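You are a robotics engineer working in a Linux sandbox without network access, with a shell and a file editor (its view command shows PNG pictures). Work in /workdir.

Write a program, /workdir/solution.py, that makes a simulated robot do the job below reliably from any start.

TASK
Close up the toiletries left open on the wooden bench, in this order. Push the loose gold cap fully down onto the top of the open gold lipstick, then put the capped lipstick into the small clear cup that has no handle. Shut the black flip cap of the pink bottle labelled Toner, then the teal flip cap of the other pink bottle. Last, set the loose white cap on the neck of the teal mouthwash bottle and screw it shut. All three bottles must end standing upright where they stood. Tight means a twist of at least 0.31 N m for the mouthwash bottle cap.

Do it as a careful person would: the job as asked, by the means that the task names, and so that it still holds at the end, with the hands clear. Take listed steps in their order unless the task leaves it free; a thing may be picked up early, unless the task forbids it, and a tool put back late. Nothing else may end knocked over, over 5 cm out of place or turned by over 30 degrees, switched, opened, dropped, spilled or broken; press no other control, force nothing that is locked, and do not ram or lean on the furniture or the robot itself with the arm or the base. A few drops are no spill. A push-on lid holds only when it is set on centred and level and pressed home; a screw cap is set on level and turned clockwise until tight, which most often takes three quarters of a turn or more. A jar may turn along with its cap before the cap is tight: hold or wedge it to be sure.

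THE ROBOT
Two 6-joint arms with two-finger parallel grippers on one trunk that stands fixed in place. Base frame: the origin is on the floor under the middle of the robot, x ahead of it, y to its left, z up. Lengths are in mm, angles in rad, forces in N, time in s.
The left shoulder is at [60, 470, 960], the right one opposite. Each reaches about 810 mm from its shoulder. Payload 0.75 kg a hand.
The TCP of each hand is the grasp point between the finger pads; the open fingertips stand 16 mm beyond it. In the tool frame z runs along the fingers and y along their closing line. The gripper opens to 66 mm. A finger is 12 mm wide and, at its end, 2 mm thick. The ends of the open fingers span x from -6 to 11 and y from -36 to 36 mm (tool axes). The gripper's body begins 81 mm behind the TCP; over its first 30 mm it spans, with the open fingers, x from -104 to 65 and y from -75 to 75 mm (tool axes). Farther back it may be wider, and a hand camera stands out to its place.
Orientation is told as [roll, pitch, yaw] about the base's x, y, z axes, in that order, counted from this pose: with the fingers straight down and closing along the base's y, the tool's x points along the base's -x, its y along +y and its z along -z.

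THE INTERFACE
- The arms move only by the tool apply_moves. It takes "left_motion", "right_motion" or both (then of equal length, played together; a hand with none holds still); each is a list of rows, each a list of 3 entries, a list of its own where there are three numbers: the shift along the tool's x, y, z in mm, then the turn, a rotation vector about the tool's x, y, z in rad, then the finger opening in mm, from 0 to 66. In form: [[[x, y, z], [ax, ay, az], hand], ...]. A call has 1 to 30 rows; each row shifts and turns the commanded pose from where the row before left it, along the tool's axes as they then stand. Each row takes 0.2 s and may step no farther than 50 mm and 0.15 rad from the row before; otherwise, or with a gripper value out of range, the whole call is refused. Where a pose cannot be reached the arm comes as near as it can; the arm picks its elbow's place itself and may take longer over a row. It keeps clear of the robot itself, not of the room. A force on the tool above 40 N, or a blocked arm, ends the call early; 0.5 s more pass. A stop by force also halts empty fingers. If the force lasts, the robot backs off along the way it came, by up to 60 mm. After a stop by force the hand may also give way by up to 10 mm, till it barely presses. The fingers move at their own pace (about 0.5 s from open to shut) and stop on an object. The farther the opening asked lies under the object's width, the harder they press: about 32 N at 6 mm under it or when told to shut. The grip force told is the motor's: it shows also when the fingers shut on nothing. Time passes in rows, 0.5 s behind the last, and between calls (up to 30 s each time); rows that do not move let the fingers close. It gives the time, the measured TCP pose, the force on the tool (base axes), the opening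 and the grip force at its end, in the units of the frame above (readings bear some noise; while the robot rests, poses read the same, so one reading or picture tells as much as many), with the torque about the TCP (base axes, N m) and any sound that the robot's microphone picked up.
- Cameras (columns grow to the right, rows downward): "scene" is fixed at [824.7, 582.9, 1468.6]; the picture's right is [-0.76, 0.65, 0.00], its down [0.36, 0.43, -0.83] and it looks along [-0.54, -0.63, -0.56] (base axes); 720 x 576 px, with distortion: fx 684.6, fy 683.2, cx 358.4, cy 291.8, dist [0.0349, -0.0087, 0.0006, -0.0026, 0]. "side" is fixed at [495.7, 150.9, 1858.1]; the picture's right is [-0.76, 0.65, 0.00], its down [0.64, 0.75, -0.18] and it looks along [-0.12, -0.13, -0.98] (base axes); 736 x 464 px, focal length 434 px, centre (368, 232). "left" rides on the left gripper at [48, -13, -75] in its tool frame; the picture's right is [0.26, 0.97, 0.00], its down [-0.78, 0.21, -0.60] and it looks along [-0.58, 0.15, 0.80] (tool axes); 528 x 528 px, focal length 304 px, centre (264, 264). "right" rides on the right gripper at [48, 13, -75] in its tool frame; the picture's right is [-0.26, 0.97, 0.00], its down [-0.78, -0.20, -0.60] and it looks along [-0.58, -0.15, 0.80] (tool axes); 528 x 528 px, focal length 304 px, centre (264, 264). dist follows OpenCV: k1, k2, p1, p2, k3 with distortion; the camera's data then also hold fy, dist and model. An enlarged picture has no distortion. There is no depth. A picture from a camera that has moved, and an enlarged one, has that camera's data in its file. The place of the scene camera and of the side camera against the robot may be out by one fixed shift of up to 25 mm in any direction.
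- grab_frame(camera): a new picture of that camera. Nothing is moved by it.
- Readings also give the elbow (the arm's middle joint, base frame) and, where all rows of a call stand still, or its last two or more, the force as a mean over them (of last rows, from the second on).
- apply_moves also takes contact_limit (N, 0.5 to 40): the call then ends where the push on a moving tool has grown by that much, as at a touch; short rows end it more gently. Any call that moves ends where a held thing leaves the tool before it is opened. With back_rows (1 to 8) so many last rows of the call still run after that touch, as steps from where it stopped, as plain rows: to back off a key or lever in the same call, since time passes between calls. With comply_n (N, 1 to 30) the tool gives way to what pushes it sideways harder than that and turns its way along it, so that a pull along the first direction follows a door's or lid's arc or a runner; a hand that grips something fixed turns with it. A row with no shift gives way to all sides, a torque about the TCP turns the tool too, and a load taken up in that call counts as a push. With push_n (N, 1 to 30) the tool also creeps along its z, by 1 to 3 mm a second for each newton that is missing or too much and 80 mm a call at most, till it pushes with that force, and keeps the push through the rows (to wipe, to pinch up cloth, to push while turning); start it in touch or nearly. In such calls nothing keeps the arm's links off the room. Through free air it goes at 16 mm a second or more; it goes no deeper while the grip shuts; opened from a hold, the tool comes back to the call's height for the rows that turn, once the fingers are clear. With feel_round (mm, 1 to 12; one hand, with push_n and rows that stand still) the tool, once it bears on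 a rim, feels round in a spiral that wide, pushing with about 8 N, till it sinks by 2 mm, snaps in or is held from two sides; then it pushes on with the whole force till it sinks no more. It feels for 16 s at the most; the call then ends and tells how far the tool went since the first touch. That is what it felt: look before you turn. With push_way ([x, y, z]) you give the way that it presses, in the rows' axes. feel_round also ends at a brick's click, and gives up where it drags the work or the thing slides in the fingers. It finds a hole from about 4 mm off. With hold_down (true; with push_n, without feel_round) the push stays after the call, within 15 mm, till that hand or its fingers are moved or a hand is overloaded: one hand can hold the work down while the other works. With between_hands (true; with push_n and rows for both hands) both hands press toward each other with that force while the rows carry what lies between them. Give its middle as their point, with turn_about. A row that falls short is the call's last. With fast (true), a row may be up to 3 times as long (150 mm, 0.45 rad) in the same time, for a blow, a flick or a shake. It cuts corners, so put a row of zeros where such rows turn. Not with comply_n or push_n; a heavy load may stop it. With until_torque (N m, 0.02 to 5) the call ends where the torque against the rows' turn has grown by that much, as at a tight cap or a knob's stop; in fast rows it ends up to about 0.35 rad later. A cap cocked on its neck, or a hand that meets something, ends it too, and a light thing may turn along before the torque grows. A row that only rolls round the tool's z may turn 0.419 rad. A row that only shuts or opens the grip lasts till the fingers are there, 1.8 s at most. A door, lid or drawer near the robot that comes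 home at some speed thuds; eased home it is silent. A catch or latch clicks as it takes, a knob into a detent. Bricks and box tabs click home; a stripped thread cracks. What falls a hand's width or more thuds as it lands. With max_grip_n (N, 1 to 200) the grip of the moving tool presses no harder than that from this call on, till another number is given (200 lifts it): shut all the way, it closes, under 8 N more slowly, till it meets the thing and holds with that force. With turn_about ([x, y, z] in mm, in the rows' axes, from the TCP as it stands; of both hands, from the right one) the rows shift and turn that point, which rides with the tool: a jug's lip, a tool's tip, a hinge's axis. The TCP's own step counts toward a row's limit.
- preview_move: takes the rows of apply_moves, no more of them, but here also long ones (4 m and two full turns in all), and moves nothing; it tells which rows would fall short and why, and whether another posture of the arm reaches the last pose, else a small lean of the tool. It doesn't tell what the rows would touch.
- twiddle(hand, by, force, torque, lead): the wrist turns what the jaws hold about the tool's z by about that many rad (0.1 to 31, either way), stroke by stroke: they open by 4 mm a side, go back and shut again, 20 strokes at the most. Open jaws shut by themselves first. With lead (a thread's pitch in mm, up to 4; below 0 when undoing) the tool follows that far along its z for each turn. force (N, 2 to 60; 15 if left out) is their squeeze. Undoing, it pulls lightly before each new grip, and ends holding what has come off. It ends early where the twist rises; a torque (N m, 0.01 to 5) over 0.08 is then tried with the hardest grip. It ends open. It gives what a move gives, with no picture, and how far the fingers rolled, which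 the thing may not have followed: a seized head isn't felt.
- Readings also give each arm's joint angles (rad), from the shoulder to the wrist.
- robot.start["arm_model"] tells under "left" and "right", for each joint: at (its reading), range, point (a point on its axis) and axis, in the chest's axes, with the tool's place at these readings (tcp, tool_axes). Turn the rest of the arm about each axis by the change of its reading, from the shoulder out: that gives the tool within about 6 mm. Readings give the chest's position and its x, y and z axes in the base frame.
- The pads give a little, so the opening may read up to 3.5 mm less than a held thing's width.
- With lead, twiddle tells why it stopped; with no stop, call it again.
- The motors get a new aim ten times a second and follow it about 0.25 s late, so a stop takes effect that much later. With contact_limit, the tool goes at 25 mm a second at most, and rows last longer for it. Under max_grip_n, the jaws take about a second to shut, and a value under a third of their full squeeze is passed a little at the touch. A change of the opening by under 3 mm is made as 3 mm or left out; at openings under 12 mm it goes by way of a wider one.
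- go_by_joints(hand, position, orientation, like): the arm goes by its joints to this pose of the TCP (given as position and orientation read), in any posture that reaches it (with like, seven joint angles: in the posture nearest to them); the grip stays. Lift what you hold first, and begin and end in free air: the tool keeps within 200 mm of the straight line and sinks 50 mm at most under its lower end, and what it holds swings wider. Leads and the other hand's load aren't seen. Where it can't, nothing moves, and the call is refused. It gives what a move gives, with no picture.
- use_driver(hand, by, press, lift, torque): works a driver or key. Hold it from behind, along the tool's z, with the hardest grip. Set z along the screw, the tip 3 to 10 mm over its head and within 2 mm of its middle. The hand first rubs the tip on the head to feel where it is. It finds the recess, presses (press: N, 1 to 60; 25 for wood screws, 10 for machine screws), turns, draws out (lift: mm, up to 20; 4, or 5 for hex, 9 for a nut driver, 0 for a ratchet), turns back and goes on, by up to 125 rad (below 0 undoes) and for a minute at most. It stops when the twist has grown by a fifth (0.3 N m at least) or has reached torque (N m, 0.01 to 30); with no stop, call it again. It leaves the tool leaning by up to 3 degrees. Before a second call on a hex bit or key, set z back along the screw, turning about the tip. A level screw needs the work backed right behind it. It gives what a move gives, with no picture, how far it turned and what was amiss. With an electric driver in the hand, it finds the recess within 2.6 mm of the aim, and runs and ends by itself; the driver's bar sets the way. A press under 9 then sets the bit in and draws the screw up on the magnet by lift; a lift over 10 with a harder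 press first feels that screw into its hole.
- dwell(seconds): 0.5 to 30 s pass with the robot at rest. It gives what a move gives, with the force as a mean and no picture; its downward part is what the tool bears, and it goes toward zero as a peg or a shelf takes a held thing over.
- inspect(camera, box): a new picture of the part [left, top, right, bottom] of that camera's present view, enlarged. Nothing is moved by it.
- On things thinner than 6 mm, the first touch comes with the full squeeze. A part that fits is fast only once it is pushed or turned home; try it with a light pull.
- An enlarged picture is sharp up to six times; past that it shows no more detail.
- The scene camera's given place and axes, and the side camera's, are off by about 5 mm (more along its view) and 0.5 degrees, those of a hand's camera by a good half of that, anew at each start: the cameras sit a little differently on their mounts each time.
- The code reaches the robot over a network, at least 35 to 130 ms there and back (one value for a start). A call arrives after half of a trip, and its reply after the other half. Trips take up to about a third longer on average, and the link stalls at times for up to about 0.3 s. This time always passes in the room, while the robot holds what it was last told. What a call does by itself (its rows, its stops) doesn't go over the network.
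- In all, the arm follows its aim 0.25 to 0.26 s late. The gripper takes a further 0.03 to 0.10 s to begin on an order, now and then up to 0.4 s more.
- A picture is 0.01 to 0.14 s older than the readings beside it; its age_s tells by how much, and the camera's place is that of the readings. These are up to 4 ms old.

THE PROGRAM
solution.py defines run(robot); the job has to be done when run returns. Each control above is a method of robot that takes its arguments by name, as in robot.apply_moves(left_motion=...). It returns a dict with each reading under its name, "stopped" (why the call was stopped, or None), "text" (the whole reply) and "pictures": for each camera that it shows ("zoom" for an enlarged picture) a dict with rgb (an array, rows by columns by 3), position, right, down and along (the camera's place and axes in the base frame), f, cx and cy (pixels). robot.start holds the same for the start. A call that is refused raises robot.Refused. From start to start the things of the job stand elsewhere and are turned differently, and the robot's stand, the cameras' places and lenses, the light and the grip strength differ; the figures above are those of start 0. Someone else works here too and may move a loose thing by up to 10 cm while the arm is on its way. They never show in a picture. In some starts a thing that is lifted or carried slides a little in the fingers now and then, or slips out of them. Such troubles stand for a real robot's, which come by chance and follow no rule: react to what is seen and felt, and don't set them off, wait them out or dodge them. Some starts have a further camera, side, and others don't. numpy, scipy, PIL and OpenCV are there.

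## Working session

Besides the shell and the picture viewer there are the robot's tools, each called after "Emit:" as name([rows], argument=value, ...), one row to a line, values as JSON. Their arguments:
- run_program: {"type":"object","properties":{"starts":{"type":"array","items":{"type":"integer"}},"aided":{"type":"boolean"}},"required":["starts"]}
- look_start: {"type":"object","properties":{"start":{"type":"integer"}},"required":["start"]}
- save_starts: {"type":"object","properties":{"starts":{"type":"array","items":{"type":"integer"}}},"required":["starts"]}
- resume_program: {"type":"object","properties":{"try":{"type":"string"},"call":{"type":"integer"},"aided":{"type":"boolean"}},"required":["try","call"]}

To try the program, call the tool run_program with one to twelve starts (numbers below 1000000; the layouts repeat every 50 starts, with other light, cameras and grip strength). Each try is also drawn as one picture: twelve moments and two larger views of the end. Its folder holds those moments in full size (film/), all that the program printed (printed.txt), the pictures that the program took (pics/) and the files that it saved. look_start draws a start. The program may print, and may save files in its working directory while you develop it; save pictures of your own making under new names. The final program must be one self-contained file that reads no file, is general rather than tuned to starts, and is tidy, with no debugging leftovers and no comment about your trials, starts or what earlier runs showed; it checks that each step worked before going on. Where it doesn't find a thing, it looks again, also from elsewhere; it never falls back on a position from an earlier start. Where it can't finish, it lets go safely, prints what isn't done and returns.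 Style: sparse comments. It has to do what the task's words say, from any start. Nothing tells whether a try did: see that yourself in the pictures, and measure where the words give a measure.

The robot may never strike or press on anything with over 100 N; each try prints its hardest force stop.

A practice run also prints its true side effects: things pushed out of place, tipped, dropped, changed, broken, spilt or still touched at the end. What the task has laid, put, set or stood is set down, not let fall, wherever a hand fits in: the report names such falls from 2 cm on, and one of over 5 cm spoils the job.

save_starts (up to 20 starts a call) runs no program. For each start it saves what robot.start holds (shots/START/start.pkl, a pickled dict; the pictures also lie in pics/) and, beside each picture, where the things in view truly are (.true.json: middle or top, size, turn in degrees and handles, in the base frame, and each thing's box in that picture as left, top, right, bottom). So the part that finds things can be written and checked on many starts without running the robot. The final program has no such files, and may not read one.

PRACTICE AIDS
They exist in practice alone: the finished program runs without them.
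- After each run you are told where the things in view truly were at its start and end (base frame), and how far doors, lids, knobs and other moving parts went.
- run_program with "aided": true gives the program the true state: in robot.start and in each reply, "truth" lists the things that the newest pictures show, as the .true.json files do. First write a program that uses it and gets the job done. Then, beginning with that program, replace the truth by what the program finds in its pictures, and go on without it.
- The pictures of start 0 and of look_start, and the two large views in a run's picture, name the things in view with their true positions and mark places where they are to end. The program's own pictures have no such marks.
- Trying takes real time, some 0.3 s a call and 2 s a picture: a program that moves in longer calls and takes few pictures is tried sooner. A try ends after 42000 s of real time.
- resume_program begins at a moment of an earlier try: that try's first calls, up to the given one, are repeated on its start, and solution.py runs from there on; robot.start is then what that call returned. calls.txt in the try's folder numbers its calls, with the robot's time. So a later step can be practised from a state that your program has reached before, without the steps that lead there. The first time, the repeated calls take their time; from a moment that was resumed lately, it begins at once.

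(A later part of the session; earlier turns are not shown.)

```bash
cd /workdir/dev; wc -l parts/*.py; cat parts/a_base.py parts/c_arm.py
```

```text
  484 parts/a_base.py
  196 parts/b_vision.py
  293 parts/c_arm.py
  204 parts/d_cell.py
  393 parts/e_job.py
 1570 total
"""Close up the toiletries: cap the lipstick and put it in the cup, shut two flip caps, screw on the mouthwash cap.

Lengths are in mm, angles in rad. "World" is the base frame as calibrated from the bench's wood grain.
"""
import re

import cv2
import numpy as np
from scipy.spatial.distance import cdist
from scipy.spatial.transform import Rotation

UP = np.array([0.0, 0.0, 1.0])
SIDES = ("left", "right")
DEG = np.pi / 180


class Trouble(Exception):
    """A step that did not work."""


# ---------------------------------------------------------------- geometry

def unit(v):
    return v / np.maximum(np.linalg.norm(v, axis=-1, keepdims=True), 1e-9)


def norm(v):
    return float(np.linalg.norm(v))


def rot(vector):
    return cv2.Rodrigues(np.asarray(vector, float))[0]


def rotvec(R):
    return Rotation.from_matrix(R).as_rotvec()


def rot_y(a):
    c, s = np.cos(a), np.sin(a)
    return np.array([[c, 0, s], [0, 1, 0], [-s, 0, c]])


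def rot_z(a):
    c, s = np.cos(a), np.sin(a)
    return np.array([[c, -s, 0], [s, c, 0], [0, 0, 1]])


def flat(angle):
    return np.array([np.cos(angle), np.sin(angle), 0.0])


def bearing(v):
    return float(np.arctan2(v[1], v[0]))


def angle_between(a, b):
    return float(np.arccos(np.clip(unit(a) @ unit(b), -1, 1)))


def turn_onto(a, b):
    return rot(unit(np.cross(a, b)) * angle_between(a, b))


def attitude(heading, lean, roll=0.0):
    """Tool axes with the fingers leaning from straight down toward the heading."""
    return rot_z(heading) @ rot_y(np.pi - lean) @ rot_z(roll)


def jacobian(f, x, steps):
    base = f(x)
    return base, np.stack([(f(x + d) - base) / s for d, s in zip(np.diag(steps), steps)], -1)


def grid(*axes):
    return np.stack(np.meshgrid(*axes, indexing="ij"), -1).reshape(-1, len(axes))


# ---------------------------------------------------------------- the arm's build

UPPER_ARM, CRANK, FOREARM, HAND = np.hypot(60, 300), np.arctan2(60, 300), 300.0, 199.7
JOINT_LOW = np.array([-2.0, -1.0, 0.52, -2.8, -1.7, -2.8])
JOINT_HIGH = np.array([2.0, 1.15, 2.8, 2.8, 2.12, 2.8])
OPEN = 66.0
PINCH = np.array([3.0, 0.0, 11.0])
CAMERA_AT = {"left": np.array([48.25, -12.72, -74.72]), "right": np.array([48.24, 12.72, -75.52])}
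CAMERA_AXES = {side: Rotation.from_matrix(np.array([[0.256 * s, 0.9667, 0], [-0.7758, 0.2055 * s, -0.5966],
                                                    [-0.5767, 0.1527 * s, 0.8025]]).T).as_matrix()
               for side, s in zip(SIDES, (1, -1))}


def forward(q):
    """TCP, tool axes, elbow and wrist, from the shoulder."""
    waist = rot_z(q[0])
    elbow = waist @ rot_y(q[1] + CRANK)[:, 2] * UPPER_ARM
    R = waist @ rot_y(q[1] + q[2])
    wrist = elbow + R[:, 2] * FOREARM
    R = R @ rot_z(q[3]) @ rot_y(q[4]) @ rot_z(q[5])
    return wrist + R[:, 2] * HAND, R, elbow, wrist


def inverse(p, R, near):
    wrist = p - R[:, 2] * HAND
    d = norm(wrist)
    if not 100 < d < UPPER_ARM + FOREARM - 0.1:
        return None
    pitch = (np.arctan2(norm(wrist[:2]), wrist[2]) - CRANK
             - np.arccos((UPPER_ARM ** 2 + d * d - FOREARM ** 2) / (2 * UPPER_ARM * d)))
    bend = CRANK + np.arccos((d * d - UPPER_ARM ** 2 - FOREARM ** 2) / (2 * UPPER_ARM * FOREARM))
    M = (rot_z(bearing(wrist)) @ rot_y(pitch + bend)).T @ R
    both = [np.array([bearing(wrist), pitch, bend, np.arctan2(s * M[1, 2], s * M[0, 2]),
                      s * np.arccos(np.clip(M[2, 2], -1, 1)), np.arctan2(s * M[2, 1], -s * M[2, 0])]) for s in (1, -1)]
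    return min(both, key=lambda q: abs(q[3] - near[3]))


def loft(*sections, spacing=9.0):
    """Points on a solid given by rectangular sections (z, x0, x1, y0, y1)."""
    points = []
    for a, b in zip(sections, sections[1:]):
        for z, x0, x1, y0, y1 in np.linspace(a, b, int(abs(a[0] - b[0]) / spacing) + 2):
            xs, ys = (np.linspace(u, v, int((v - u) / spacing) + 2) for u, v in ((x0, x1), (y0, y1)))
            points += [grid(xs, [y0, y1], [z]), grid([x0, x1], ys, [z])]
    return np.unique(np.vstack(points).round(1), axis=0)


FINGER = loft((16, -2, 9, 0, 2.5), (-20, -14, 17, 3, 17), (-36, -21, 21, 5, 25), (-52, -27, 28, 6, 27),
              (-71, -19, 19, 7, 27), spacing=7)
PALM = np.vstack([loft((-71, -19, 19, -76, 76), (-100, -20, 31, -76, 76), spacing=13),
                  loft((-84, -40, -20, -16, 16), (-133, -62, 14, -16, 16), spacing=13),
                  loft((-92, -104, -95, -24, 24), (-114, -115, -60, -24, 24), (-137, -78, -68, -24, 24), spacing=13),
                  loft((-66, 40, 65, -27, 27), (-92, 30, 65, -27, 27), spacing=13),
                  loft((-140, -24, 24, -29, 29), (-220, -28, 28, -29, 29), spacing=18)])


def fingers(opening):
    one = FINGER + [0, opening / 2, 0]
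    return np.vstack([one, one * [1, -1, 1]])


def finger_edges(opening):
    """Points on the fingers' outline as the hand camera sees it, their tangents and the side that is dark."""
    points, tangents, dark = [], [], []
    for s in (1, -1):
        for a, b, count, sign in (((8.3, 2.3, 15.3), (15.5, 16.7, -19.2), 10, 1),
                                  ((-1.3, -0.1, 15.3), (-13.4, 3.2, -19.2), 10, -1),
                                  ((8.3, -0.1, 15.3), (-1.3, -0.1, 15.3), 4, -1)):
            a, b = ((np.array(v) + [0, opening / 2, 0]) * [1, s, 1] for v in (a, b))
            points.append(a + np.linspace(0.15, 0.85, count)[:, None] * (b - a))
            tangents += [unit(b - a)] * count
            dark += [sign * s] * count
    return np.vstack(points), np.array(tangents), np.array(dark)


# ---------------------------------------------------------------- pictures

def blur(image, sigma):
    return cv2.GaussianBlur(np.asarray(image, np.float32), (0, 0), sigma)


def sample(image, uv, interpolation=cv2.INTER_LINEAR):
    """Image values at the pixel positions uv, an array of rows by columns by 2."""
    return cv2.remap(image, np.asarray(uv, np.float32), None, interpolation, borderMode=cv2.BORDER_REPLICATE)


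def told_pose(picture):
    axes = np.array([picture["right"], picture["down"], picture["along"]], float).T
    return np.array(picture["position"], float), Rotation.from_matrix(axes).as_matrix()


class View:
    """A picture with the pose of its camera."""

    def __init__(self, picture, p, R):
        self.picture, self.rgb, self.p, self.R = picture, picture["rgb"], p, R
        self.f = picture["f"]
        self.K = np.array([[self.f, 0, picture["cx"] - 0.5], [0, picture.get("fy", self.f), picture["cy"] - 0.5],
                           [0, 0, 1]])
        self.size = np.array(self.rgb.shape[1::-1])
        self.hidden = np.zeros(self.rgb.shape[:2], np.uint8)
        self.cache, self.tones = {}, None

    def project(self, points):
        d = (points - self.p) @ self.R
        depth = np.maximum(d[..., 2], 1e-3)
        x, y = d[..., 0] / depth, d[..., 1] / depth
        if self.picture.get("dist") is not None:
            k1, k2, p1, p2, k3 = self.picture["dist"]
            r2 = np.minimum(x * x + y * y, 2.0)
            s = 1 + r2 * (k1 + r2 * (k2 + r2 * k3))
            x, y = x * s + 2 * p1 * x * y + p2 * (r2 + 2 * x * x), y * s + p1 * (r2 + 2 * y * y) + 2 * p2 * x * y
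        return np.clip(np.stack([x * self.K[0, 0] + self.K[0, 2], y * self.K[1, 1] + self.K[1, 2]], -1), -2e4, 2e4)

    def scale(self, point):
        """Pixels to the millimetre."""
        return self.f / max((point - self.p) @ self.R[:, 2], 20)

    def hide(self, points, margin=1):
        hull = cv2.convexHull(self.project(points[(points - self.p) @ self.R[:, 2] > 8]).astype(np.int32))
        cv2.fillConvexPoly(self.hidden, hull, 1)
        cv2.polylines(self.hidden, [hull], True, 1, 2 * margin)

    def shows(self, uv):
        at = np.clip(uv, 0, self.size - 1).astype(int)
        return ((uv >= 2) & (uv <= self.size - 3)).all(-1) & (self.hidden[at[..., 1], at[..., 0]] == 0)

    def levels(self, sigma):
        return np.log(blur(self.rgb, max(sigma, 0.6)) + 20)

    def likeness(self, colour, uv):
        """How like a colour the picture is at these pixels, from 0 to 1."""
        if self.tones is None:
            self.tones, wood = tones_of(self.rgb), wood_mask(self.rgb)
            self.tones -= np.median(self.tones[wood], 0) if wood.sum() > 2000 else np.float32([0.15, 0.26, 5.2])
        at = np.clip(uv + 0.5, 0, self.size - 1).astype(int)
        return np.exp(-0.3 * (((self.tones[at[..., 1], at[..., 0]] - colour[:3]) / colour[3:]) ** 2).sum(-1))

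    def edge_ways(self, slack):
        """The direction of each pixel's edge as a vector at twice the angle; short where there is no edge."""
        slack = 1.4 ** round(np.log(max(slack, 1)) / np.log(1.4))
        if slack not in self.cache:
            gy, gx = np.gradient(self.levels(0.6 * slack), axis=(0, 1))
            xx, xy, yy = (blur((a * b).sum(2), 0.6 * slack) for a, b in ((gx, gx), (gx, gy), (gy, gy)))
            self.cache[slack] = np.dstack([xx - yy, 2 * xy]) / (xx + yy + np.float32(0.03 / slack) ** 2)[..., None]
        return self.cache[slack]

    def normals(self, points, tangents):
        uv = self.project(points)
        return uv, unit(self.project(points + 0.1 * tangents) - uv)[:, ::-1] * [1, -1]


def plane_to_rays(p, R, height):
    return R.T @ np.array([[1, 0, -p[0]], [0, 1, -p[1]], [0, 0, height - p[2]]])


def mapped(H, points):
    out = np.c_[points, np.ones(len(points))] @ H.T
    return out[:, :2] / out[:, 2:]


def peaks(strength, offsets):
    """Position and height of each row's highest peak."""
    i = strength[:, 1:-1].argmax(1) + 1
    before, top, after = (strength[np.arange(len(i)), i + k] for k in (-1, 0, 1))
    shift = np.clip(0.5 * (before - after) / np.minimum(before - 2 * top + after, -1e-6), -1, 1)
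    return offsets[i] + shift * (offsets[1] - offsets[0]), top


def fit_mount(side, pictures, opening):
    """The hand camera's pose in the tool frame, from the outline of the fingers."""
    at, axes = CAMERA_AT[side], CAMERA_AXES[side]
    grey = np.mean([picture["rgb"].mean(2) for picture in pictures], 0)
    points, tangents, dark = finger_edges(opening)

    def view(x):
        return View(pictures[0], at + axes @ x[:3], axes @ rot(x[3:]))

    told = view(np.zeros(6))
    outward = told.normals(points, tangents)[1] * dark[:, None]
    shifts = grid(np.arange(-7, 7.1, 0.7), np.arange(-7, 7.1, 0.7), np.arange(-16, 16.1, 2))
    uv = told.project(points - (shifts @ axes.T)[:, None])
    level = np.log(blur(grey, 1.5) + 15)
    contrast = np.clip(sample(level, uv + 2 * outward) - sample(level, uv - 2 * outward), -0.8, 0.8).mean(1)
    x = np.r_[shifts[contrast.argmax()], 0, 0, 0]
    spread = np.array([3, 3, 6, 0.25 * DEG, 0.25 * DEG, 0.25 * DEG])
    for reach in (5, 4, 3, 2, 2):
        offsets = np.arange(-reach, reach + 0.1, 0.5)
        uv, J = jacobian(lambda v: view(v).project(points), x, spread * 1e-3)
        profile = sample(blur(grey, 0.7), uv[:, None] + outward[:, None] * offsets[:, None], cv2.INTER_CUBIC)
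        miss, strength = peaks(np.gradient(profile, axis=1), offsets)
        J = np.einsum("ni,nij->nj", outward, J)
        weight = (strength > 3) * 25 / (1 + (4 * miss / reach) ** 2)
        x = x + np.linalg.solve(J.T * weight @ J + np.diag(spread ** -2), J.T @ (weight * miss) - x / spread ** 2)
    if np.mean((abs(miss) < 0.6) & (strength > 3)) < 0.7:
        raise Trouble(f"the {side} hand's camera does not show its fingers clearly")
    return view(x).p, view(x).R


# ---------------------------------------------------------------- calibration from the wood grain

def tones_of(rgb):
    red, green, blue = np.log(blur(rgb, 0.8) + 8).transpose(2, 0, 1)
    return np.dstack([red - green, green - blue, green])


def wood_mask(rgb):
    tones = tones_of(rgb)
    warm = (tones > [0.04, 0.08, 4.2]).all(2)
    if warm.sum() < 100:
        return warm
    warm &= tones[..., 2] >= np.percentile(tones[warm][:, 2], 70) - 0.4
    like = (abs(tones - np.median(tones[warm], 0)) < [0.1, 0.17, 0.4]).all(2) & (tones[..., 2] < np.log(261))
    return cv2.erode(like.astype(np.uint8), np.ones((5, 5), np.uint8)) > 0


def grain(rgb, mask, fine):
    level, weight = np.log(rgb[..., 1:].mean(2, dtype=np.float32) + 5), mask.astype(np.float32)

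    def mean(image, sigma):
        return blur(image * weight, sigma) / (blur(weight, sigma) + 1e-4)

    detail = (mean(level, fine) - mean(level, 4 * fine)) * weight
    return detail / np.sqrt(mean(detail ** 2, 12) + 1e-5)


def warp_basis(uv):
    u, v = uv.T
    one, zero = np.ones(len(u)), np.zeros(len(u))
    return np.stack([np.c_[one, u, v, zero, zero, zero, u * u, u * v], np.c_[zero, zero, zero, one, u, v, u * v, v * v]], 1)


class BenchMap:
    """The scene camera's pictures laid out on the bench, 1 mm a pixel."""
    ORIGIN, SIZE = (220, -620), (600, 1280)

    def __init__(self, zooms, height):
        p, R = told_pose(zooms[0])
        self.to_rays = plane_to_rays(p, R, height) @ [[1, 0, self.ORIGIN[0]], [0, 1, self.ORIGIN[1]], [0, 0, 1]]
        self.rgb = np.zeros(self.SIZE[::-1] + (3,), np.uint8)
        for zoom in zooms:
            tile = self.lay_out(cv2.GaussianBlur(zoom["rgb"], (0, 0), 0.8), View(zoom, p, R).K @ self.to_rays)
            self.rgb = np.maximum(self.rgb, tile)
        self.mask = wood_mask(self.rgb)
        self.grain = {fine: grain(self.rgb, self.mask, fine) for fine in (1, 2)}

    def lay_out(self, rgb, H):
        out = cv2.warpPerspective(rgb, H, self.SIZE, flags=cv2.INTER_LINEAR | cv2.WARP_INVERSE_MAP)
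        out[H[2, 0] * np.arange(self.SIZE[0]) + H[2, 1] * np.arange(self.SIZE[1])[:, None] + H[2, 2] < 20] = 0
        return out

    def search(self, rgb, H):
        """Improve a homography from the map to a picture that may be several centimetres out."""
        laid = self.lay_out(rgb, H)
        mask = wood_mask(laid)
        detail, pairs = grain(laid, mask, 1), []
        for i in range(0, self.SIZE[1] - 72, 24):
            for j in range(0, self.SIZE[0] - 48, 24):
                if mask[i:i + 72, j:j + 48].mean() > 0.6:
                    patch, i0, j0 = detail[i:i + 72, j:j + 48], max(i - 75, 0), max(j - 75, 0)
                    score = cv2.matchTemplate(self.grain[1][i0:i + 147, j0:j + 123], patch, cv2.TM_CCORR)
                    _, best, _, (dj, di) = cv2.minMaxLoc(score)
                    if best > 0.3 * (patch ** 2).sum():
                        pairs.append((j0 + dj + 24, i0 + di + 36, j + 24, i + 36))
        if len(pairs) < 12:
            return H
        squash, pairs = np.diag([1, 0.4, 1]), np.array(pairs) * [1, 0.4, 1, 0.4]
        change = cv2.findHomography(pairs[:, :2], pairs[:, 2:], cv2.RANSAC, 2.0, maxIters=5000)[0]
        return H if change is None else H @ np.linalg.inv(squash) @ change @ squash

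    def match(self, rgb, H, scales):
        """Four map points, their places in the picture and the covariance of that, or None."""
< truncated lines 358-484 >
...olve(6 if new else 2)
        miss, weight, play = self.weigh(sighting)
        if miss @ weight @ miss > 120:
            self.x = before
            self.sightings.pop()
            return False
        self.play[side] = play
        return True


# ---------------------------------------------------------------- moving

FAST, STEADY, SLOW = 38.0, 14.0, 5.0
LEAST_BEND = 0.15


class Arm:
    """One arm, moved in world coordinates with its joints' friction made up for. Paces are in mm a row."""
    SLACK = np.array([0.6, 0.6, 0.6, 1.0, 1.0, 5.0]) * 1e-3
    STIR = np.array([0, 7, 3, 0, 1, 0]) * 1e-3
    STIFFNESS = np.array([43, 265, 227, 10.6, 37, 10.4])

    def __init__(self, cell, side):
        self.cell, self.side, self.calibration = cell, side, cell.calibration
        self.shoulder = self.calibration.shoulder[side]
        self.signs = np.array([-1, 1, 1, -1, 1, -1] if side == "left" else [1] * 6)
        self.grip, self.held, self.load = OPEN, None, 0.0
        self.drag = np.zeros((2, 6))
        self.read(cell.robot.start)
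        self.aim, self.anchored = self.q.copy(), False

    def read(self, reply):
        key = self.side + "_"
        near = np.delete(reply[key + "joint angles"], 2) * self.signs
        R = Rotation.from_euler("xyz", reply[key + "orientation"]).as_matrix() * [-1, 1, -1]
        q = inverse(reply[key + "position"] - self.shoulder, R, near)
        self.q = near if q is None or abs(q - near).max() > 0.05 else q
        self.opening = reply[key + "opening"]
        self.moment = np.array(reply[key + "moment"])

    @property
    def pose(self):
        return self.calibration.body(self.side, self.q)[:2]

    def point(self, on_tool):
        p, R = self.pose
        return p + R @ on_tool

    def slopes(self, on_tool):
        """Where a point of the tool is, and how each joint moves it."""
        def place(q):
            p, R = self.calibration.body(self.side, q)[:2]
            return p + R @ on_tool

        return jacobian(place, self.q, np.full(6, 1e-4))

    def heading(self, point):
        return bearing(point - self.shoulder)

    def solve(self, point, R, on_tool=PINCH):
        """Joint readings that put a point of the tool there, or None where that is not comfortably in reach."""
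        q = self.calibration.joints(self.side, point - R @ on_tool, R, np.zeros(6))
        return q if q is not None and (q > JOINT_LOW).all() and (q < JOINT_HIGH).all() else None

    def shape(self, q, opening=None):
        """The arm and what it holds, as points with radii."""
        p, R, elbow, wrist = self.calibration.body(self.side, q)
        hand = [fingers(self.opening if opening is None else opening), PALM]
        if self.held:
            hand.append(self.held.at + self.held.shape.skin @ self.held.axes.T)
        hand = p + np.vstack(hand) @ R.T
        links = np.vstack([np.linspace(wrist, elbow, 9)[1:], np.linspace(elbow, self.shoulder, 5)[1:]])
        return np.vstack([hand, links]), np.r_[np.zeros(len(hand)), 50, 55, 55, 50, [42] * 8]

    def lag(self, q, way=0):
        """Reading less aim for joints that rise (1), fall (-1) or rest in the middle of their friction band (0)."""
        reach = norm(forward(q)[3][:2])
        rising, falling = np.array([[-2.2, 5, 0, -3, -1, -3], [1, 0.088 * reach, 12, 3.5, 3, 1.5]]) * 1e-3 + self.drag
        lever = jacobian(lambda q: forward(q)[0], q, np.full(6, 1e-4))[1][2] if self.load else 0
        return (rising + falling) / 2 + way * (rising - falling) / 2 - self.load * lever * 1e-3 / self.STIFFNESS

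    def rows(self, aim, pace):
        """Rows that take the commanded pose on to these joint angles."""
        probe = [forward(q)[:2] for q in np.linspace(self.aim, aim, 5)]
        need = max(max(norm(b[0] - a[0]), 300 * norm(rotvec(a[1].T @ b[1]))) for a, b in zip(probe, probe[1:]))
        poses = [forward(q)[:2] for q in np.linspace(self.aim, aim, int(4 * need / pace) + 2)]
        self.aim = aim
        return [[(R.T @ (p_next - p)).tolist(), rotvec(R.T @ R_next).tolist(), self.grip]
                for (p, R), (p_next, R_next) in zip(poses, poses[1:])]

    def still(self, count):
        return [[[0.0] * 3, [0.0] * 3, self.grip]] * count

    def send(self, rows):
        anchored, self.anchored = self.anchored, False
        for i in range(0, len(rows), 30):
            reply = self.cell.take(self.cell.robot.apply_moves(**{self.side + "_motion": rows[i:i + 30]}))
            if reply["stopped"] or "out of reach" in reply["text"]:
                self.aim = self.q.copy()
                raise Trouble(f"the {self.side} arm was stopped: {reply['stopped'] or 'out of reach'}")
        self.anchored = anchored

    def follow(self, path, pace=FAST, free=True):
        """Pass through these joint readings, then rest in the middle of the friction bands."""
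        rows, passed, way, idle = [], self.q, np.zeros(6), self.aim

        def aim(q, edge):
            return np.where(way == 0, idle, q - self.lag(q, way * edge))

        for q in path:
            moves = abs(q - passed) > self.SLACK
            turns = moves & (np.sign(q - passed) != way)
            way = np.where(moves, np.sign(q - passed), way)
            if turns.any():
                rows += self.rows(aim(passed, 0.8), FAST)
            passed = np.where(moves, q, passed)
            # The controller ignores very small steps, so an idle shoulder is stirred within its friction band.
            rows += self.rows(aim(passed, 1) - self.STIR * (way[1] == 0), pace)
        self.send(rows + self.still(2) + self.rows(aim(passed, 0), FAST))
        if norm(forward(self.q)[0] - forward(passed)[0]) > 30:
            self.aim, self.anchored = self.q.copy(), False
            raise Trouble(f"the {self.side} arm did not get there")
        if free:
            self.drag += 0.4 * np.clip(self.q - passed, -0.01, 0.01) * np.array([way > 0, way < 0])

    def relax(self):
        self.send(self.rows(self.q - self.lag(self.q), STEADY) + self.still(1))

    def anchor(self, q):
        """In free air, go by the joints to these nearby readings; the commanded pose is then known."""
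        aim = q - self.lag(q)
        p, R = forward(aim)[:2]
        self.anchored = False
        self.cell.take(self.cell.robot.go_by_joints(
            hand=self.side, position=(p + self.shoulder).tolist(), like=np.insert(aim * self.signs, 2, 0).tolist(),
            orientation=Rotation.from_matrix(R * [-1, 1, -1]).as_euler("xyz").tolist()))
        self.aim, self.anchored = aim, True

        self.grip = float(opening)
        self.send(self.still(2))

    def grasp(self, thing):
        self.set_grip(0)
        if not -5 < self.opening - 2 * thing.shape.radius < 2:
            raise Trouble(f"the {self.side} hand missed the {thing.shape.name}")
        p, R = self.pose
        thing.at, thing.axes = (thing.foot - p) @ R * [1, 0, 1], rot_y(np.arctan2(R[2, 0], R[2, 2]))
        thing.foot, self.held = None, thing

    def release(self, opening):
        self.relax()
        if self.held:
            self.held.foot = self.point(self.held.at) * [1, 1, 0] + UP * self.calibration.bench
            self.held.at, self.held = None, None
        self.set_grip(opening)

    def holds(self):
        return self.held is not None and -5 < self.opening - 2 * self.held.shape.radius < 3

    def roll(self, angle):
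        self.send(self.rows(self.aim + np.eye(6)[5] * angle, 42))

    def glide(self, target, R, on_tool=PINCH, pace=STEADY, free=True):
        """Take a point of the tool straight to the target."""
        start, axes, q, path = self.point(on_tool), self.pose[1], self.q, []
        turn = rotvec(axes.T @ R)
        for t in np.linspace(0, 1, int(max(norm(target - start), 200 * norm(turn)) / 12) + 2)[1:]:
            between = axes @ rot(t * turn)
            q = self.calibration.joints(self.side, start + t * (target - start) - between @ on_tool, between, q)
            if q is None:
                raise Trouble(f"the {self.side} arm cannot reach there")
            path.append(q)
        self.follow(path, pace, free)

    def settle(self, target, R, on_tool=PINCH, tolerance=0.8, rise=1.5, slant=UP):
        """Bring a point of the tool onto the slanting line through the target; the last bit is left to waist and wrist."""
        for _ in range(10):
            at, J = self.slopes(on_tool)
            miss = target - at
            aside = (miss - slant * miss[2])[:2]
            if abs(miss[2]) > rise or norm(aside) > max(2.5, tolerance) or norm(rotvec(R.T @ self.pose[1])) > 1.2 * DEG:
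                self.glide(target, R, on_tool, SLOW if norm(miss) < 30 else STEADY)
            elif norm(aside) > tolerance:
                step = np.zeros(6)
                step[[0, 4]] = np.linalg.lstsq((J - np.outer(slant, J[2]))[:2, [0, 4]], aside, rcond=0.1)[0]
                self.follow([self.q + step])
            else:
                return

    def dip(self, on_tool, depth):
        """Lower the hand by the shoulder alone."""
        J = self.slopes(on_tool)[1]
        self.follow([self.q - np.eye(6)[1] * depth / J[2, 1]], 3, free=False)

    def rise(self, height):
        """Go up, and toward the shoulder where the arm is too stretched for that."""
        at, R = self.point(PINCH), self.pose[1]
        for inward in np.linspace(0, 1.5 * height, 13):
            target = at + UP * height - flat(self.heading(at)) * inward
            if self.calibration.joints(self.side, target - R @ PINCH, R, self.q) is not None:
                return self.glide(target - flat(self.heading(at)) * min(inward, 3), R, free=False)

    def press(self, on_tool, spot, forces, sound):
        """Push straight down on the spot harder and harder; tells whether the sound was heard."""
        start, height, bias = self.q, self.point(on_tool)[2], np.zeros(6)
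        for force in forces:
            at, J = self.slopes(on_tool)
            if sound in self.cell.heard or norm((spot - at)[:2]) > 10 or at[2] < spot[2] - 5:
                break
            bias[[0, 3, 4]] += 0.6 * np.linalg.lstsq(J[:2, [0, 3, 4]], (spot - at)[:2], rcond=0.1)[0]
            bias[1] += (at[2] - height - J[2] @ bias) / J[2, 1]
            lead = -force * J[2] * 1e-3 / self.STIFFNESS
            try:
                self.send(self.rows(start + bias + lead - self.lag(start, np.clip(lead * 300, -1, 1)), STEADY)
                          + self.still(force < 18))
            except Trouble:
                break
        self.relax()
        return sound in self.cell.heard

    def route(self, goal, margin):
        """A path of joint readings to the goal that keeps clear of everything and mostly above it, or None."""
        ends = self.q, goal
        least = [min(margin, self.cell.clearance(self, q) - 1) for q in ends]
        lowest, highest = np.min([JOINT_LOW - 0.2, *ends], 0), np.max([JOINT_HIGH + 0.06, *ends], 0)
        safe = self.calibration.bench + TALLEST + 20 + (self.held.shape.height if self.held else 0)

        def along(corners, step):
            return [q for a, b in zip(corners, corners[1:]) for q in np.linspace(a, b, int(abs(b - a).max() / step) + 2)]

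        def cost(corners):
            tips = np.array([forward(q)[0] for q in along(corners, 0.25)]) + self.shoulder
            low = np.clip(safe - (tips[1:, 2] + tips[:-1, 2]) / 2, 0, 60) / 60
            return (np.linalg.norm(np.diff(corners, axis=0) * [3, 3, 2, 1, 1, 0.5], axis=1).sum()
                    + low @ np.linalg.norm(np.diff(tips[:, :2], axis=0), axis=1) / 50)

        def free(corners):
            path = along(corners, 0.04)
            for q in path[2::5] + path:
                need = min([margin] + [gap + 60 * abs(q - end).max() for gap, end in zip(least, ends)])
                if (q < lowest).any() or (q > highest).any() or self.cell.clearance(self, q) < need:
                    return False
            return all(abs(q[4]) > LEAST_BEND for q in corners[1:-1])

        lifts = [np.array([0, -a, b, 0, -c, 0]) for a, b, c in grid([0.08, 0.18, 0.32, 0.5], [0, 0.15], [0, 0.25])]
        plans = [[]] + [[end + lift] for lift in lifts for end in (*ends, (self.q + goal) / 2)]
        plans += [[self.q + a, goal + b] for a in lifts[::2] for b in lifts[::2]]
        plans += [[self.q + a, np.r_[(self.q + a)[:3], (goal + a)[3:]], goal + a] for a in lifts]
        plans += [[self.q + a, np.r_[(goal + a)[:3], (self.q + a)[3:]], goal + a] for a in lifts]
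        return next((plan[1:] for plan in sorted(([self.q] + plan + [goal] for plan in plans), key=cost) if free(plan)), None)

    def travel(self, target, R, on_tool=PINCH):
        goal = self.solve(target, R, on_tool)
        if goal is None:
            raise Trouble(f"the {self.side} arm cannot reach there")
        if not self.anchored:
            self.anchor(self.q)
        path = self.route(goal, 28) or self.route(goal, 14)
        if path is None:
            raise Trouble(f"the {self.side} arm has no clear way")
        self.calibration.play[self.side] = np.zeros(9)
        last = ([self.q] + path)[-2]
        ease = goal + (last - goal) * min(0.5, 0.03 / max(abs(last - goal).max(), 1e-6))
        corners, leg, pace = [self.q] + path[:-1] + [ease, goal], [], 26 if self.held else FAST
        for a, b in zip(corners, corners[1:]):
            if a[4] * b[4] < 0:
                # Rows cannot take the wrist through its straight pose.
                before, after = (a + (b - a) * np.clip((abs(a[4]) + s * LEAST_BEND) / abs(b[4] - a[4]), 0, 1) for s in (-1, 1))
                self.follow(leg + [before], pace)
                self.anchor(after)
                leg = []
            leg.append(b)
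        self.follow(leg, pace)

    def view(self, picture):
        p, R = told_pose(picture)
        R = R @ CAMERA_AXES[self.side].T
        q = inverse(p - R @ CAMERA_AT[self.side] - self.shoulder, R, self.q)
        if q is not None and abs(q - self.q).max() < 0.05:
            self.q = q
        view = View(picture, *self.calibration.camera_pose(self.side, self.q))
        p, R = self.pose
        for finger in np.split(fingers(self.opening), 2):
            view.hide(p + finger @ R.T)
        return view

    def look(self):
        """A picture from the hand, its pose checked against the wood grain."""
        picture = self.cell.robot.grab_frame(camera=self.side)["pictures"][self.side]
        self.view(picture)
        self.calibration.sight(self.side, self.q, picture)
        return self.view(picture)

    def zoom(self, view, points):
        """An enlarged picture of that part of the view which holds the points."""
        uv = view.project(points)
        half = np.clip(np.ptp(uv, axis=0).max() * 0.6 + 6, 44, view.size.min() / 2)
        middle = np.clip((uv.min(0) + uv.max(0)) / 2, half, view.size - half)
        box = [int(v) for v in np.r_[middle - half, middle + half]]
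        return self.view(self.cell.robot.inspect(camera=self.side, box=box)["pictures"]["zoom"])
```

```bash
cd /workdir/dev; cat parts/e_job.py
```

```text
# ---------------------------------------------------------------- the job

FINGERTIP = np.array([7.5, 0.0, 15.5])
ROLL_AXIS = np.array([0.0, 0.0, 11.0])
BODY_GRIP = np.array([3.0, 0.0, 6.0])
SLEEVE_TOP, SLEEVE_FOOT, CUP_FLOOR, WAIST = 48.6, 27.6, 5.0, 90.0
# Offsets (outward, sideways) to try when a cap lands on the rim.
PECKS = [(0, 0), (0, 0), (0.7, 0), (-0.7, 0), (0, -0.6), (0, 0.6), (1.3, 0), (-1.3, 0), (0.7, -0.6), (-0.7, 0.6),
         (0.7, 0.6), (-0.7, -0.6), (2, 0), (-2, 0)]
# A fingertip's way over a flip lid: from the hinge toward the front, and above the hinge.
SWIPE = [(-28, 52), (-28, 22), (-8, 22), (7, 22), (14, 20), (19, 17)]
LID_VIEW, STAND_OFF = (17, 15), FINGERTIP + [0, 0, 72]
PUSHES = (3, 5, 7, 9, 11, 13, 15, 17, 20, 24, 29)
TWIST = 0.4
ATTEMPTS = 4


class Job:
    def __init__(self, robot):
        self.cell = Cell(robot)
        self.gold_cap, self.lipstick, self.cup, self.toner, self.cleanser, self.mouthwash, self.white_cap = self.cell.things
        self.way, self.tight = None, False

    def look_over(self):
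        if not self.cell.views:
            self.cell.survey()
        for thing in self.cell.things:
            thing.above(0)

    def pick(self, arm, thing, height, R):
        """Take a standing thing between the fingertips, this far above its foot."""
        arm.set_grip(2 * thing.shape.radius + 22)
        arm.travel(thing.above(thing.shape.height + 60), R)
        self.cell.locate(arm, thing)
        arm.settle(thing.above(thing.shape.height + 14), R, tolerance=3)
        self.cell.locate(arm, thing)
        arm.glide(thing.above(height + 3), R, pace=SLOW)
        arm.settle(thing.above(height), R, rise=1.2)
        thing.home = thing.foot
        arm.grasp(thing)
        arm.rise(25)

    def put_back(self, arm):
        thing = arm.held
        R = self.cell.attitudes(arm, [([thing.home + UP * (thing.shape.height + h) for h in (0, 60)], None, ())], [thing.lean])[0]
        arm.travel(thing.home + 60 * UP, R, thing.at)
        arm.settle(thing.home + 6 * UP, R, thing.at)
        arm.glide(thing.home, R, thing.at, SLOW, free=False)
        arm.release(2 * thing.shape.radius + 22)
        arm.rise(50)

    def fit_on(self, arm, base, R, mouth):
        """Lower the held cap over the mouth of a standing thing, and try again where it lands on the rim."""
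        cap, top = arm.held, base.shape.height
        arm.travel(base.above(top + 40), R, cap.at)
        self.cell.locate(arm, base)
        for out, aside in PECKS:
            R = turn_onto(R @ cap.axes[:, 2], UP) @ R
            arm.settle(base.above(top + (8 if mouth < top else 20)), R, cap.at)
            self.cell.locate(arm, base)
            swing = arm.slopes(cap.at)[1][:, 1]
            start = base.above(mouth) + 4 * swing / swing[2] + rot_z(arm.heading(base.foot)) @ [out, aside, 0]
            arm.glide(start + UP, R, cap.at, SLOW)
            arm.settle(start, R, cap.at, tolerance=0.35, rise=2.7, slant=swing / swing[2])
            arm.dip(cap.at, (arm.point(cap.at) - base.above(mouth - 9))[2])
            if arm.point(cap.at)[2] < base.above(mouth - 4)[2]:
                return R
            arm.rise(10)
        raise Trouble(f"the {cap.shape.name} would not go on")

    def seat(self, arm, base, height, forces, sound):
        """Press the held cap down to its seat at this height on the base."""
        cap = arm.held
        spot = arm.point(cap.at) * [1, 1, 0] + base.above(height) * UP
        if not arm.press(cap.at, spot, forces, sound) and arm.point(cap.at)[2] < spot[2] - 5:
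            raise Trouble(f"the {cap.shape.name} found no seat")

    def push_down(self, arm, thing, R, offset, sound):
        """Press with the closed fingers on a spot of a standing thing until the sound tells that it is home."""
        arm.settle(thing.foot + offset + 5 * UP, R, FINGERTIP, rise=2.5)
        arm.dip(FINGERTIP, 5)
        arm.press(FINGERTIP, thing.foot + offset, PUSHES, sound)
        arm.rise(15)

    def cap_lipstick(self):
        cell, arm, cap, stick = self.cell, self.cell.left, self.gold_cap, self.lipstick
        if cap in cell.things:
            visits = [([stick.above(h) for h in (64, 144)], 26, (stick,)),
                      ([self.cup.above(h) for h in (75, 175)], 26, (self.cup,))]
            if arm.held:
                R = cell.attitudes(arm, visits[:1], [cap.lean])[0]
            else:
                R, _, pick = cell.attitudes(arm, visits + [([cap.above(h) for h in (36, 106)], 43, (cap,))])
                self.pick(arm, cap, 36, pick)
            R = self.fit_on(arm, stick, R, SLEEVE_TOP)
            arm.glide(arm.point(cap.at) * [1, 1, 0] + stick.above(SLEEVE_FOOT + 1) * UP, R, cap.at, SLOW, free=False)
            self.seat(arm, stick, SLEEVE_FOOT, PUSHES[:7], "snap")
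            cell.things.remove(cap)
            stick.shape, stick.home, stick.foot = CAPPED_LIPSTICK, stick.foot, None
            stick.at, stick.axes, arm.held = cap.at - cap.axes[:, 2] * SLEEVE_FOOT, cap.axes, stick
            if "snap" not in cell.heard:
                arm.release(43)
            arm.rise(25)
        if "snap" not in cell.heard:
            R = cell.attitudes(arm, [([stick.above(h) for h in (78, 134)], 0, (stick,))])[0]
            arm.set_grip(0)
            arm.travel(stick.above(114), R)
            cell.locate(arm, stick)
            self.push_down(arm, stick, R, UP * stick.shape.height, "snap")
        if "snap" not in cell.heard:
            raise Trouble("the lipstick cap did not snap on")

    def place_in_cup(self, arm, R):
        """The lowest place for the held thing's foot at which the fingers clear the cup's wall."""
        load, inside = arm.held, self.cup.shape.outline - [3, 0]
        points = (np.vstack([fingers(27), load.at + load.shape.skin @ load.axes.T]) - load.at) @ R.T
        shifts = grid(np.arange(-18, 19, 1.0), [0], [0]) @ rot_z(bearing(-R[:, 0])).T
        for height in np.arange(CUP_FLOOR, CUP_FLOOR + 45, 2):
            low = points[points[:, 2] + height < inside[-1, 1] + 3]
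            gaps = (np.interp(low[:, 2] + height, inside[:, 1], inside[:, 0])
                    - np.linalg.norm(low[:, :2] + shifts[:, None, :2], axis=2)).min(1)
            if gaps.max() > 1.5:
                return shifts[gaps.argmax()] + UP * height
        raise Trouble("the fingers do not fit into the cup")

    def stow_lipstick(self):
        cell, arm, stick, cup = self.cell, self.cell.left, self.lipstick, self.cup
        visit = [cup.above(h) for h in (75, 175)], 26, (cup,)
        if not arm.held and not stick.base:
            self.pick(arm, stick, 63, cell.attitudes(arm, [([stick.above(h) for h in (63, 134)], 43, (stick,)), visit])[0])
        R = cell.attitudes(arm, [visit], [stick.lean])[0]
        hover = cup.above(90) + R[:, 2] / R[2, 2] * 95
        arm.travel(hover, R)
        cell.locate(arm, cup)
        if arm.held:
            place = self.place_in_cup(arm, R)
            arm.settle(cup.above(CUP.height + 15) + place * [1, 1, 0], R, stick.at, tolerance=2, rise=3)
            cell.locate(arm, cup)
            arm.settle(cup.above(CUP.height - 45) + place * [1, 1, 0], R, stick.at, rise=3)
            arm.glide(cup.foot + place + 4 * UP, R, stick.at, SLOW)
            arm.glide(cup.foot + place, R, stick.at, SLOW, free=False)
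            arm.release(27)
            stick.base = cup
            arm.rise(50)
            arm.glide(cup.above(90) + R[:, 2] / R[2, 2] * 70, R)
        view = arm.look()
        inside = view.project(cup.foot + grid(np.arange(-21, 22, 3), np.arange(-21, 22, 3), [30, 50, 70]))
        if np.sum(view.likeness(GOLD, inside[view.shows(inside)]) > 0.3) < 20:
            raise Trouble("the lipstick does not show in the cup")

    def plan_swipe(self, bottle):
        """The hand, its attitude and the fingertip that can draw a lid forward without leaning over it."""
        cell, hinge, plans = self.cell, flat(bottle.lid[0]), []
        for arm in cell.arms:
            for lean, turn in grid(np.arange(0.12, 1.35, 0.08), np.arange(-1.2, 1.21, 0.1)):
                R = attitude(arm.heading(bottle.foot) + turn, lean)
                if R[:, 2] @ hinge < 0.12 or unit(R[:2, 2]) @ hinge[:2] < np.cos(52 * DEG):
                    plans.append((15 * lean + (1 + 15 * lean) * abs(turn), arm, R))
        best = -np.inf, None
        for cost, arm, R in sorted(plans, key=lambda plan: plan[0]):
            if 18 - cost < best[0]:
                break
            tip = np.array([5, np.copysign(30, R[:, 1] @ hinge), 15.5])
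            merit = cell.merit(arm, [bottle.over_lid(*SWIPE[i]) for i in (0, 1, -1)], R, tip, 60, (bottle,)) - cost
            if merit > best[0]:
                stops = [bottle.over_lid(26, 5), bottle.over_lid(*LID_VIEW) - R @ (STAND_OFF - FINGERTIP)]
                merit = min(merit, cell.merit(arm, stops, R, FINGERTIP, 0, (bottle,)) - cost)
                best = max(best, (merit, (arm, R, tip)), key=lambda plan: plan[0])
        if best[1] is None:
            raise Trouble(f"there is no room to shut the {bottle.shape.name}")
        return best[1]

    def shut_lid(self, bottle):
        cell = self.cell
        if bottle.lid is None:
            return bottle.above(0)
        for arm in cell.arms:
            cell.park(arm)
        (arm, R, tip), across = self.plan_swipe(bottle), np.cross(UP, flat(bottle.lid[0]))
        viewpoint = bottle.over_lid(*LID_VIEW), R, STAND_OFF
        arm.set_grip(60)
        arm.travel(*viewpoint)
        cell.locate(arm, bottle)
        if "click" not in cell.heard:
            aside = -4 * across * (across @ R[:, 2])
            arm.glide(bottle.over_lid(*SWIPE[0]), R, tip + [0, 0, 15])
            for stop in SWIPE[:2]:
                arm.settle(bottle.over_lid(*stop) + aside, R, tip, tolerance=3, rise=3)
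            for stop in SWIPE[2:]:
                arm.glide(bottle.over_lid(*stop) + aside, R, tip, SLOW)
            bottle.lid = bottle.lid[0], 30 * DEG
            arm.rise(20)
        for forward in (25, 28):
            if "click" not in cell.heard:
                arm.set_grip(0)
                arm.glide(*viewpoint)
                cell.locate(arm, bottle)
                arm.glide(bottle.over_lid(forward - 3, 34), R, FINGERTIP)
                arm.glide(bottle.over_lid(forward, 14), R, FINGERTIP, SLOW)
                self.push_down(arm, bottle, R, bottle.over_lid(forward, 6.6) - bottle.foot, "click")
        if "click" not in cell.heard:
            raise Trouble(f"the lid of the {bottle.shape.name} did not click shut")
        bottle.shape, bottle.lid = with_lid_down(bottle.shape), None
        arm.glide(*viewpoint)
        cell.locate(arm, bottle)

    def cap_mouthwash(self):
        cell, arm, cap, bottle = self.cell, self.cell.right, self.white_cap, self.mouthwash
        cell.park(cell.left)
        visit = [bottle.above(h) for h in (168, 220)], 45, (bottle, cap)
        if arm.held or cap.base:
            R = cell.attitudes(arm, [visit], [cap.lean])[0]
        else:
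            R, pick = cell.attitudes(arm, [visit, ([cap.above(h) for h in (10, 76)], 52, (cap,))])
            self.pick(arm, cap, 10, pick)
        if arm.held:
            self.fit_on(arm, bottle, R, MOUTHWASH.height)
            self.seat(arm, bottle, NECK_SEAT, (2, 4), "")
            arm.release(45)
            cap.base, cap.foot = bottle, cap.above(NECK_SEAT)
            cap.shape, bottle.shape = CAP_ON_NECK, CAPPED_MOUTHWASH
            arm.rise(30)
        else:
            arm.travel(cap.above(45), R)
        cell.locate(arm, cap)
        bottle.foot = cap.foot - UP * NECK_SEAT

    def plan_hold(self):
        """The hand that holds the mouthwash bottle, the other, and the bottle's way to where that can turn its cap."""
        cell, bottle, plans = self.cell, self.mouthwash, []
        own, foot = (bottle, self.white_cap), bottle.foot
        posts = cell.posts(own)
        spots = foot + grid(np.arange(-260, 61, 20), np.arange(-200, 401, 20), [0])
        spots = sorted(spots[spots[:, 0] >= min(cell.nearest, foot[0])], key=lambda spot: norm(spot - foot))
        for holder, turner in (cell.arms, cell.arms[::-1]):
            def hold(stop):
                return stop[:3], attitude(holder.heading(stop[:3]) + stop[3], 1.35)

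            def room(stop, back=0):
                (place, R), grip = hold(stop), BODY_GRIP + [0, 0, back]
                q = holder.solve(place + UP * WAIST, R, grip)
                return -np.inf if q is None or q[2] < 0.8 else cell.merit(holder, [place + UP * WAIST], R, grip, OPEN, own)

            def gap(stop):
                return (cdist([stop[:2]], posts[:, :2]) - posts[:, 2]).min()

            def ways(start):
                for spot in spots:
                    top = [spot + UP * h for h in (162, 195)]
                    if cell.merit(turner, top, attitude(turner.heading(spot), 0), ROLL_AXIS, 45, own) > 12:
                        for share in (1, 0.5, 0):
                            end = np.r_[spot, share * start[3]]
                            yield [start, end]
                            yield [start, np.r_[end[0], start[1:]], end]

            merit, turn = max((min(room(np.r_[foot, turn], back) for back in (0, 70)) - 8 * abs(turn), turn)
                              for turn in np.arange(-1.2, 1.21, 0.1))
            for way in ways(np.r_[foot, turn]) if merit > -np.inf else []:
                stops = np.vstack([np.linspace(a, b, 12) for a, b in zip(way, way[1:])])
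                if all(gap(stop) >= min(45, gap(foot)) and room(stop) > 6 for stop in stops):
                    plans.append((merit - norm(way[-1][:3] - foot) / 25, holder, turner, [hold(stop) for stop in way]))
                    break
        if not plans:
            raise Trouble("there is no room to hold the mouthwash bottle")
        return max(plans, key=lambda plan: plan[0])[1:]

    def carry(self, arm, stops):
        """Take the held bottle through these places and attitudes, just clear of the bench, and set it down."""
        at, R = arm.held.at, arm.pose[1]
        start = arm.point(at)
        if norm((stops[-1][0] - start)[:2]) < 6:
            return
        arm.load = 3.0
        for _ in range(4):
            arm.glide(start + 10 * UP, R, at, SLOW, free=False)
            arm.load += 0.3 * (start[2] + 10 - arm.point(at)[2])
        for spot, R in stops:
            R = turn_onto(R @ arm.held.axes[:, 2], UP) @ R
            arm.glide(spot + 10 * UP, R, at, 9)
        arm.settle(spot + 7 * UP, R, at, tolerance=1.5, rise=3)
        arm.glide(spot, R, at, 3, free=False)
        arm.load = 0.0
        arm.relax()

    def let_stand(self, arm):
        """Set the held bottle down as it stood, and draw the hand away."""
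        self.carry(arm, self.way[-2::-1])
        arm.release(OPEN)
        self.white_cap.foot = self.mouthwash.above(NECK_SEAT)
        arm.glide(arm.point(BODY_GRIP), arm.pose[1], BODY_GRIP + [0, 0, 70], SLOW)

    def tighten(self, arm, cap):
        """Turn the cap clockwise, stroke by stroke, until it resists."""
        R = attitude(arm.heading(cap.foot), 0, -2.5)
        arm.set_grip(45)
        arm.travel(cap.above(36), R, ROLL_AXIS)
        self.cell.locate(arm, cap)
        arm.glide(cap.above(9), R, ROLL_AXIS, SLOW)
        twists = []
        for stroke in range(4):
            arm.settle(cap.above(6 - min(stroke, 1) * 2), R, ROLL_AXIS, tolerance=0.5)
            arm.set_grip(0)
            while arm.q[5] < 2.5:
                if abs(arm.opening - 29) > 2.5:
                    raise Trouble("the mouthwash cap does not sit well in the fingers")
                excess = twists[-1] - np.median(twists[:10]) if twists else 0
                if excess > TWIST:
                    arm.release(45)
                    return
                arm.roll(0.14 if excess < 0.1 else 0.05)
                twists.append(arm.moment[2])
            arm.release(45)
            arm.roll(-5)
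        raise Trouble("the mouthwash cap does not get tight")

    def screw_mouthwash(self):
        cell, bottle, cap = self.cell, self.mouthwash, self.white_cap
        for arm in cell.arms:
            cell.park(arm)
        holder, turner, self.way = self.plan_hold()
        R = self.way[0][1]
        holder.set_grip(OPEN)
        holder.travel(bottle.above(WAIST), R, BODY_GRIP + [0, 0, 70])
        cell.locate(holder, bottle)
        holder.settle(bottle.above(WAIST), R, BODY_GRIP + [0, 0, 35], rise=3)
        holder.glide(bottle.above(WAIST), R, BODY_GRIP, SLOW)
        holder.grasp(bottle)
        if not self.tight:
            self.carry(holder, self.way[1:])
            cap.foot = holder.point(bottle.at) + UP * NECK_SEAT
            self.tighten(turner, cap)
            self.tight = True
            turner.rise(30)
            cell.park(turner)
        self.let_stand(holder)
        cell.locate(holder, bottle)
        if norm(bottle.foot - self.way[0][0]) > 12:
            raise Trouble("the mouthwash bottle is not back in its place")

    def withdraw(self):
        """Get both hands clear; a cap or the lipstick stays in the hand that still holds it."""
        for arm in sorted(self.cell.arms, key=lambda arm: arm.held is self.mouthwash):
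            arm.load = 0.0
            if not arm.holds():
                arm.release(min(max(arm.opening + 12, 27), OPEN))
            if arm.held is self.mouthwash:
                self.let_stand(arm)
            elif self.cell.clearance(arm, arm.q) < 15:
                arm.relax()
                arm.rise(40)
            self.cell.park(arm)

    def recover(self):
        self.withdraw()
        self.cell.survey()

    def let_go(self):
        self.withdraw()
        for arm in self.cell.arms:
            if arm.held:
                self.put_back(arm)
                self.cell.park(arm)

    def attempt(self, name, step, first_aid):
        for count in range(ATTEMPTS):
            try:
                if count:
                    first_aid()
                step()
                return True
            except (Trouble, self.cell.robot.Refused) as trouble:
                print(f"{name}: {trouble}")
        return False

    def run(self):
        steps = [("find the toiletries", self.look_over),
                 ("cap the lipstick", self.cap_lipstick),
                 ("put the lipstick into the cup", self.stow_lipstick),
                 ("shut the toner", lambda: self.shut_lid(self.toner)),
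                 ("shut the other pink bottle", lambda: self.shut_lid(self.cleanser)),
                 ("set the cap on the mouthwash", self.cap_mouthwash),
                 ("screw the mouthwash shut", self.screw_mouthwash)]
        while steps and self.attempt(*steps[0], self.recover):
            steps.pop(0)
            self.cell.heard.clear()
        self.attempt("take the hands away", self.let_go, self.withdraw)
        print("Not done: " + "; ".join(name for name, _ in steps) if steps else "All done.")


def run(robot):
    Job(robot).run()
```

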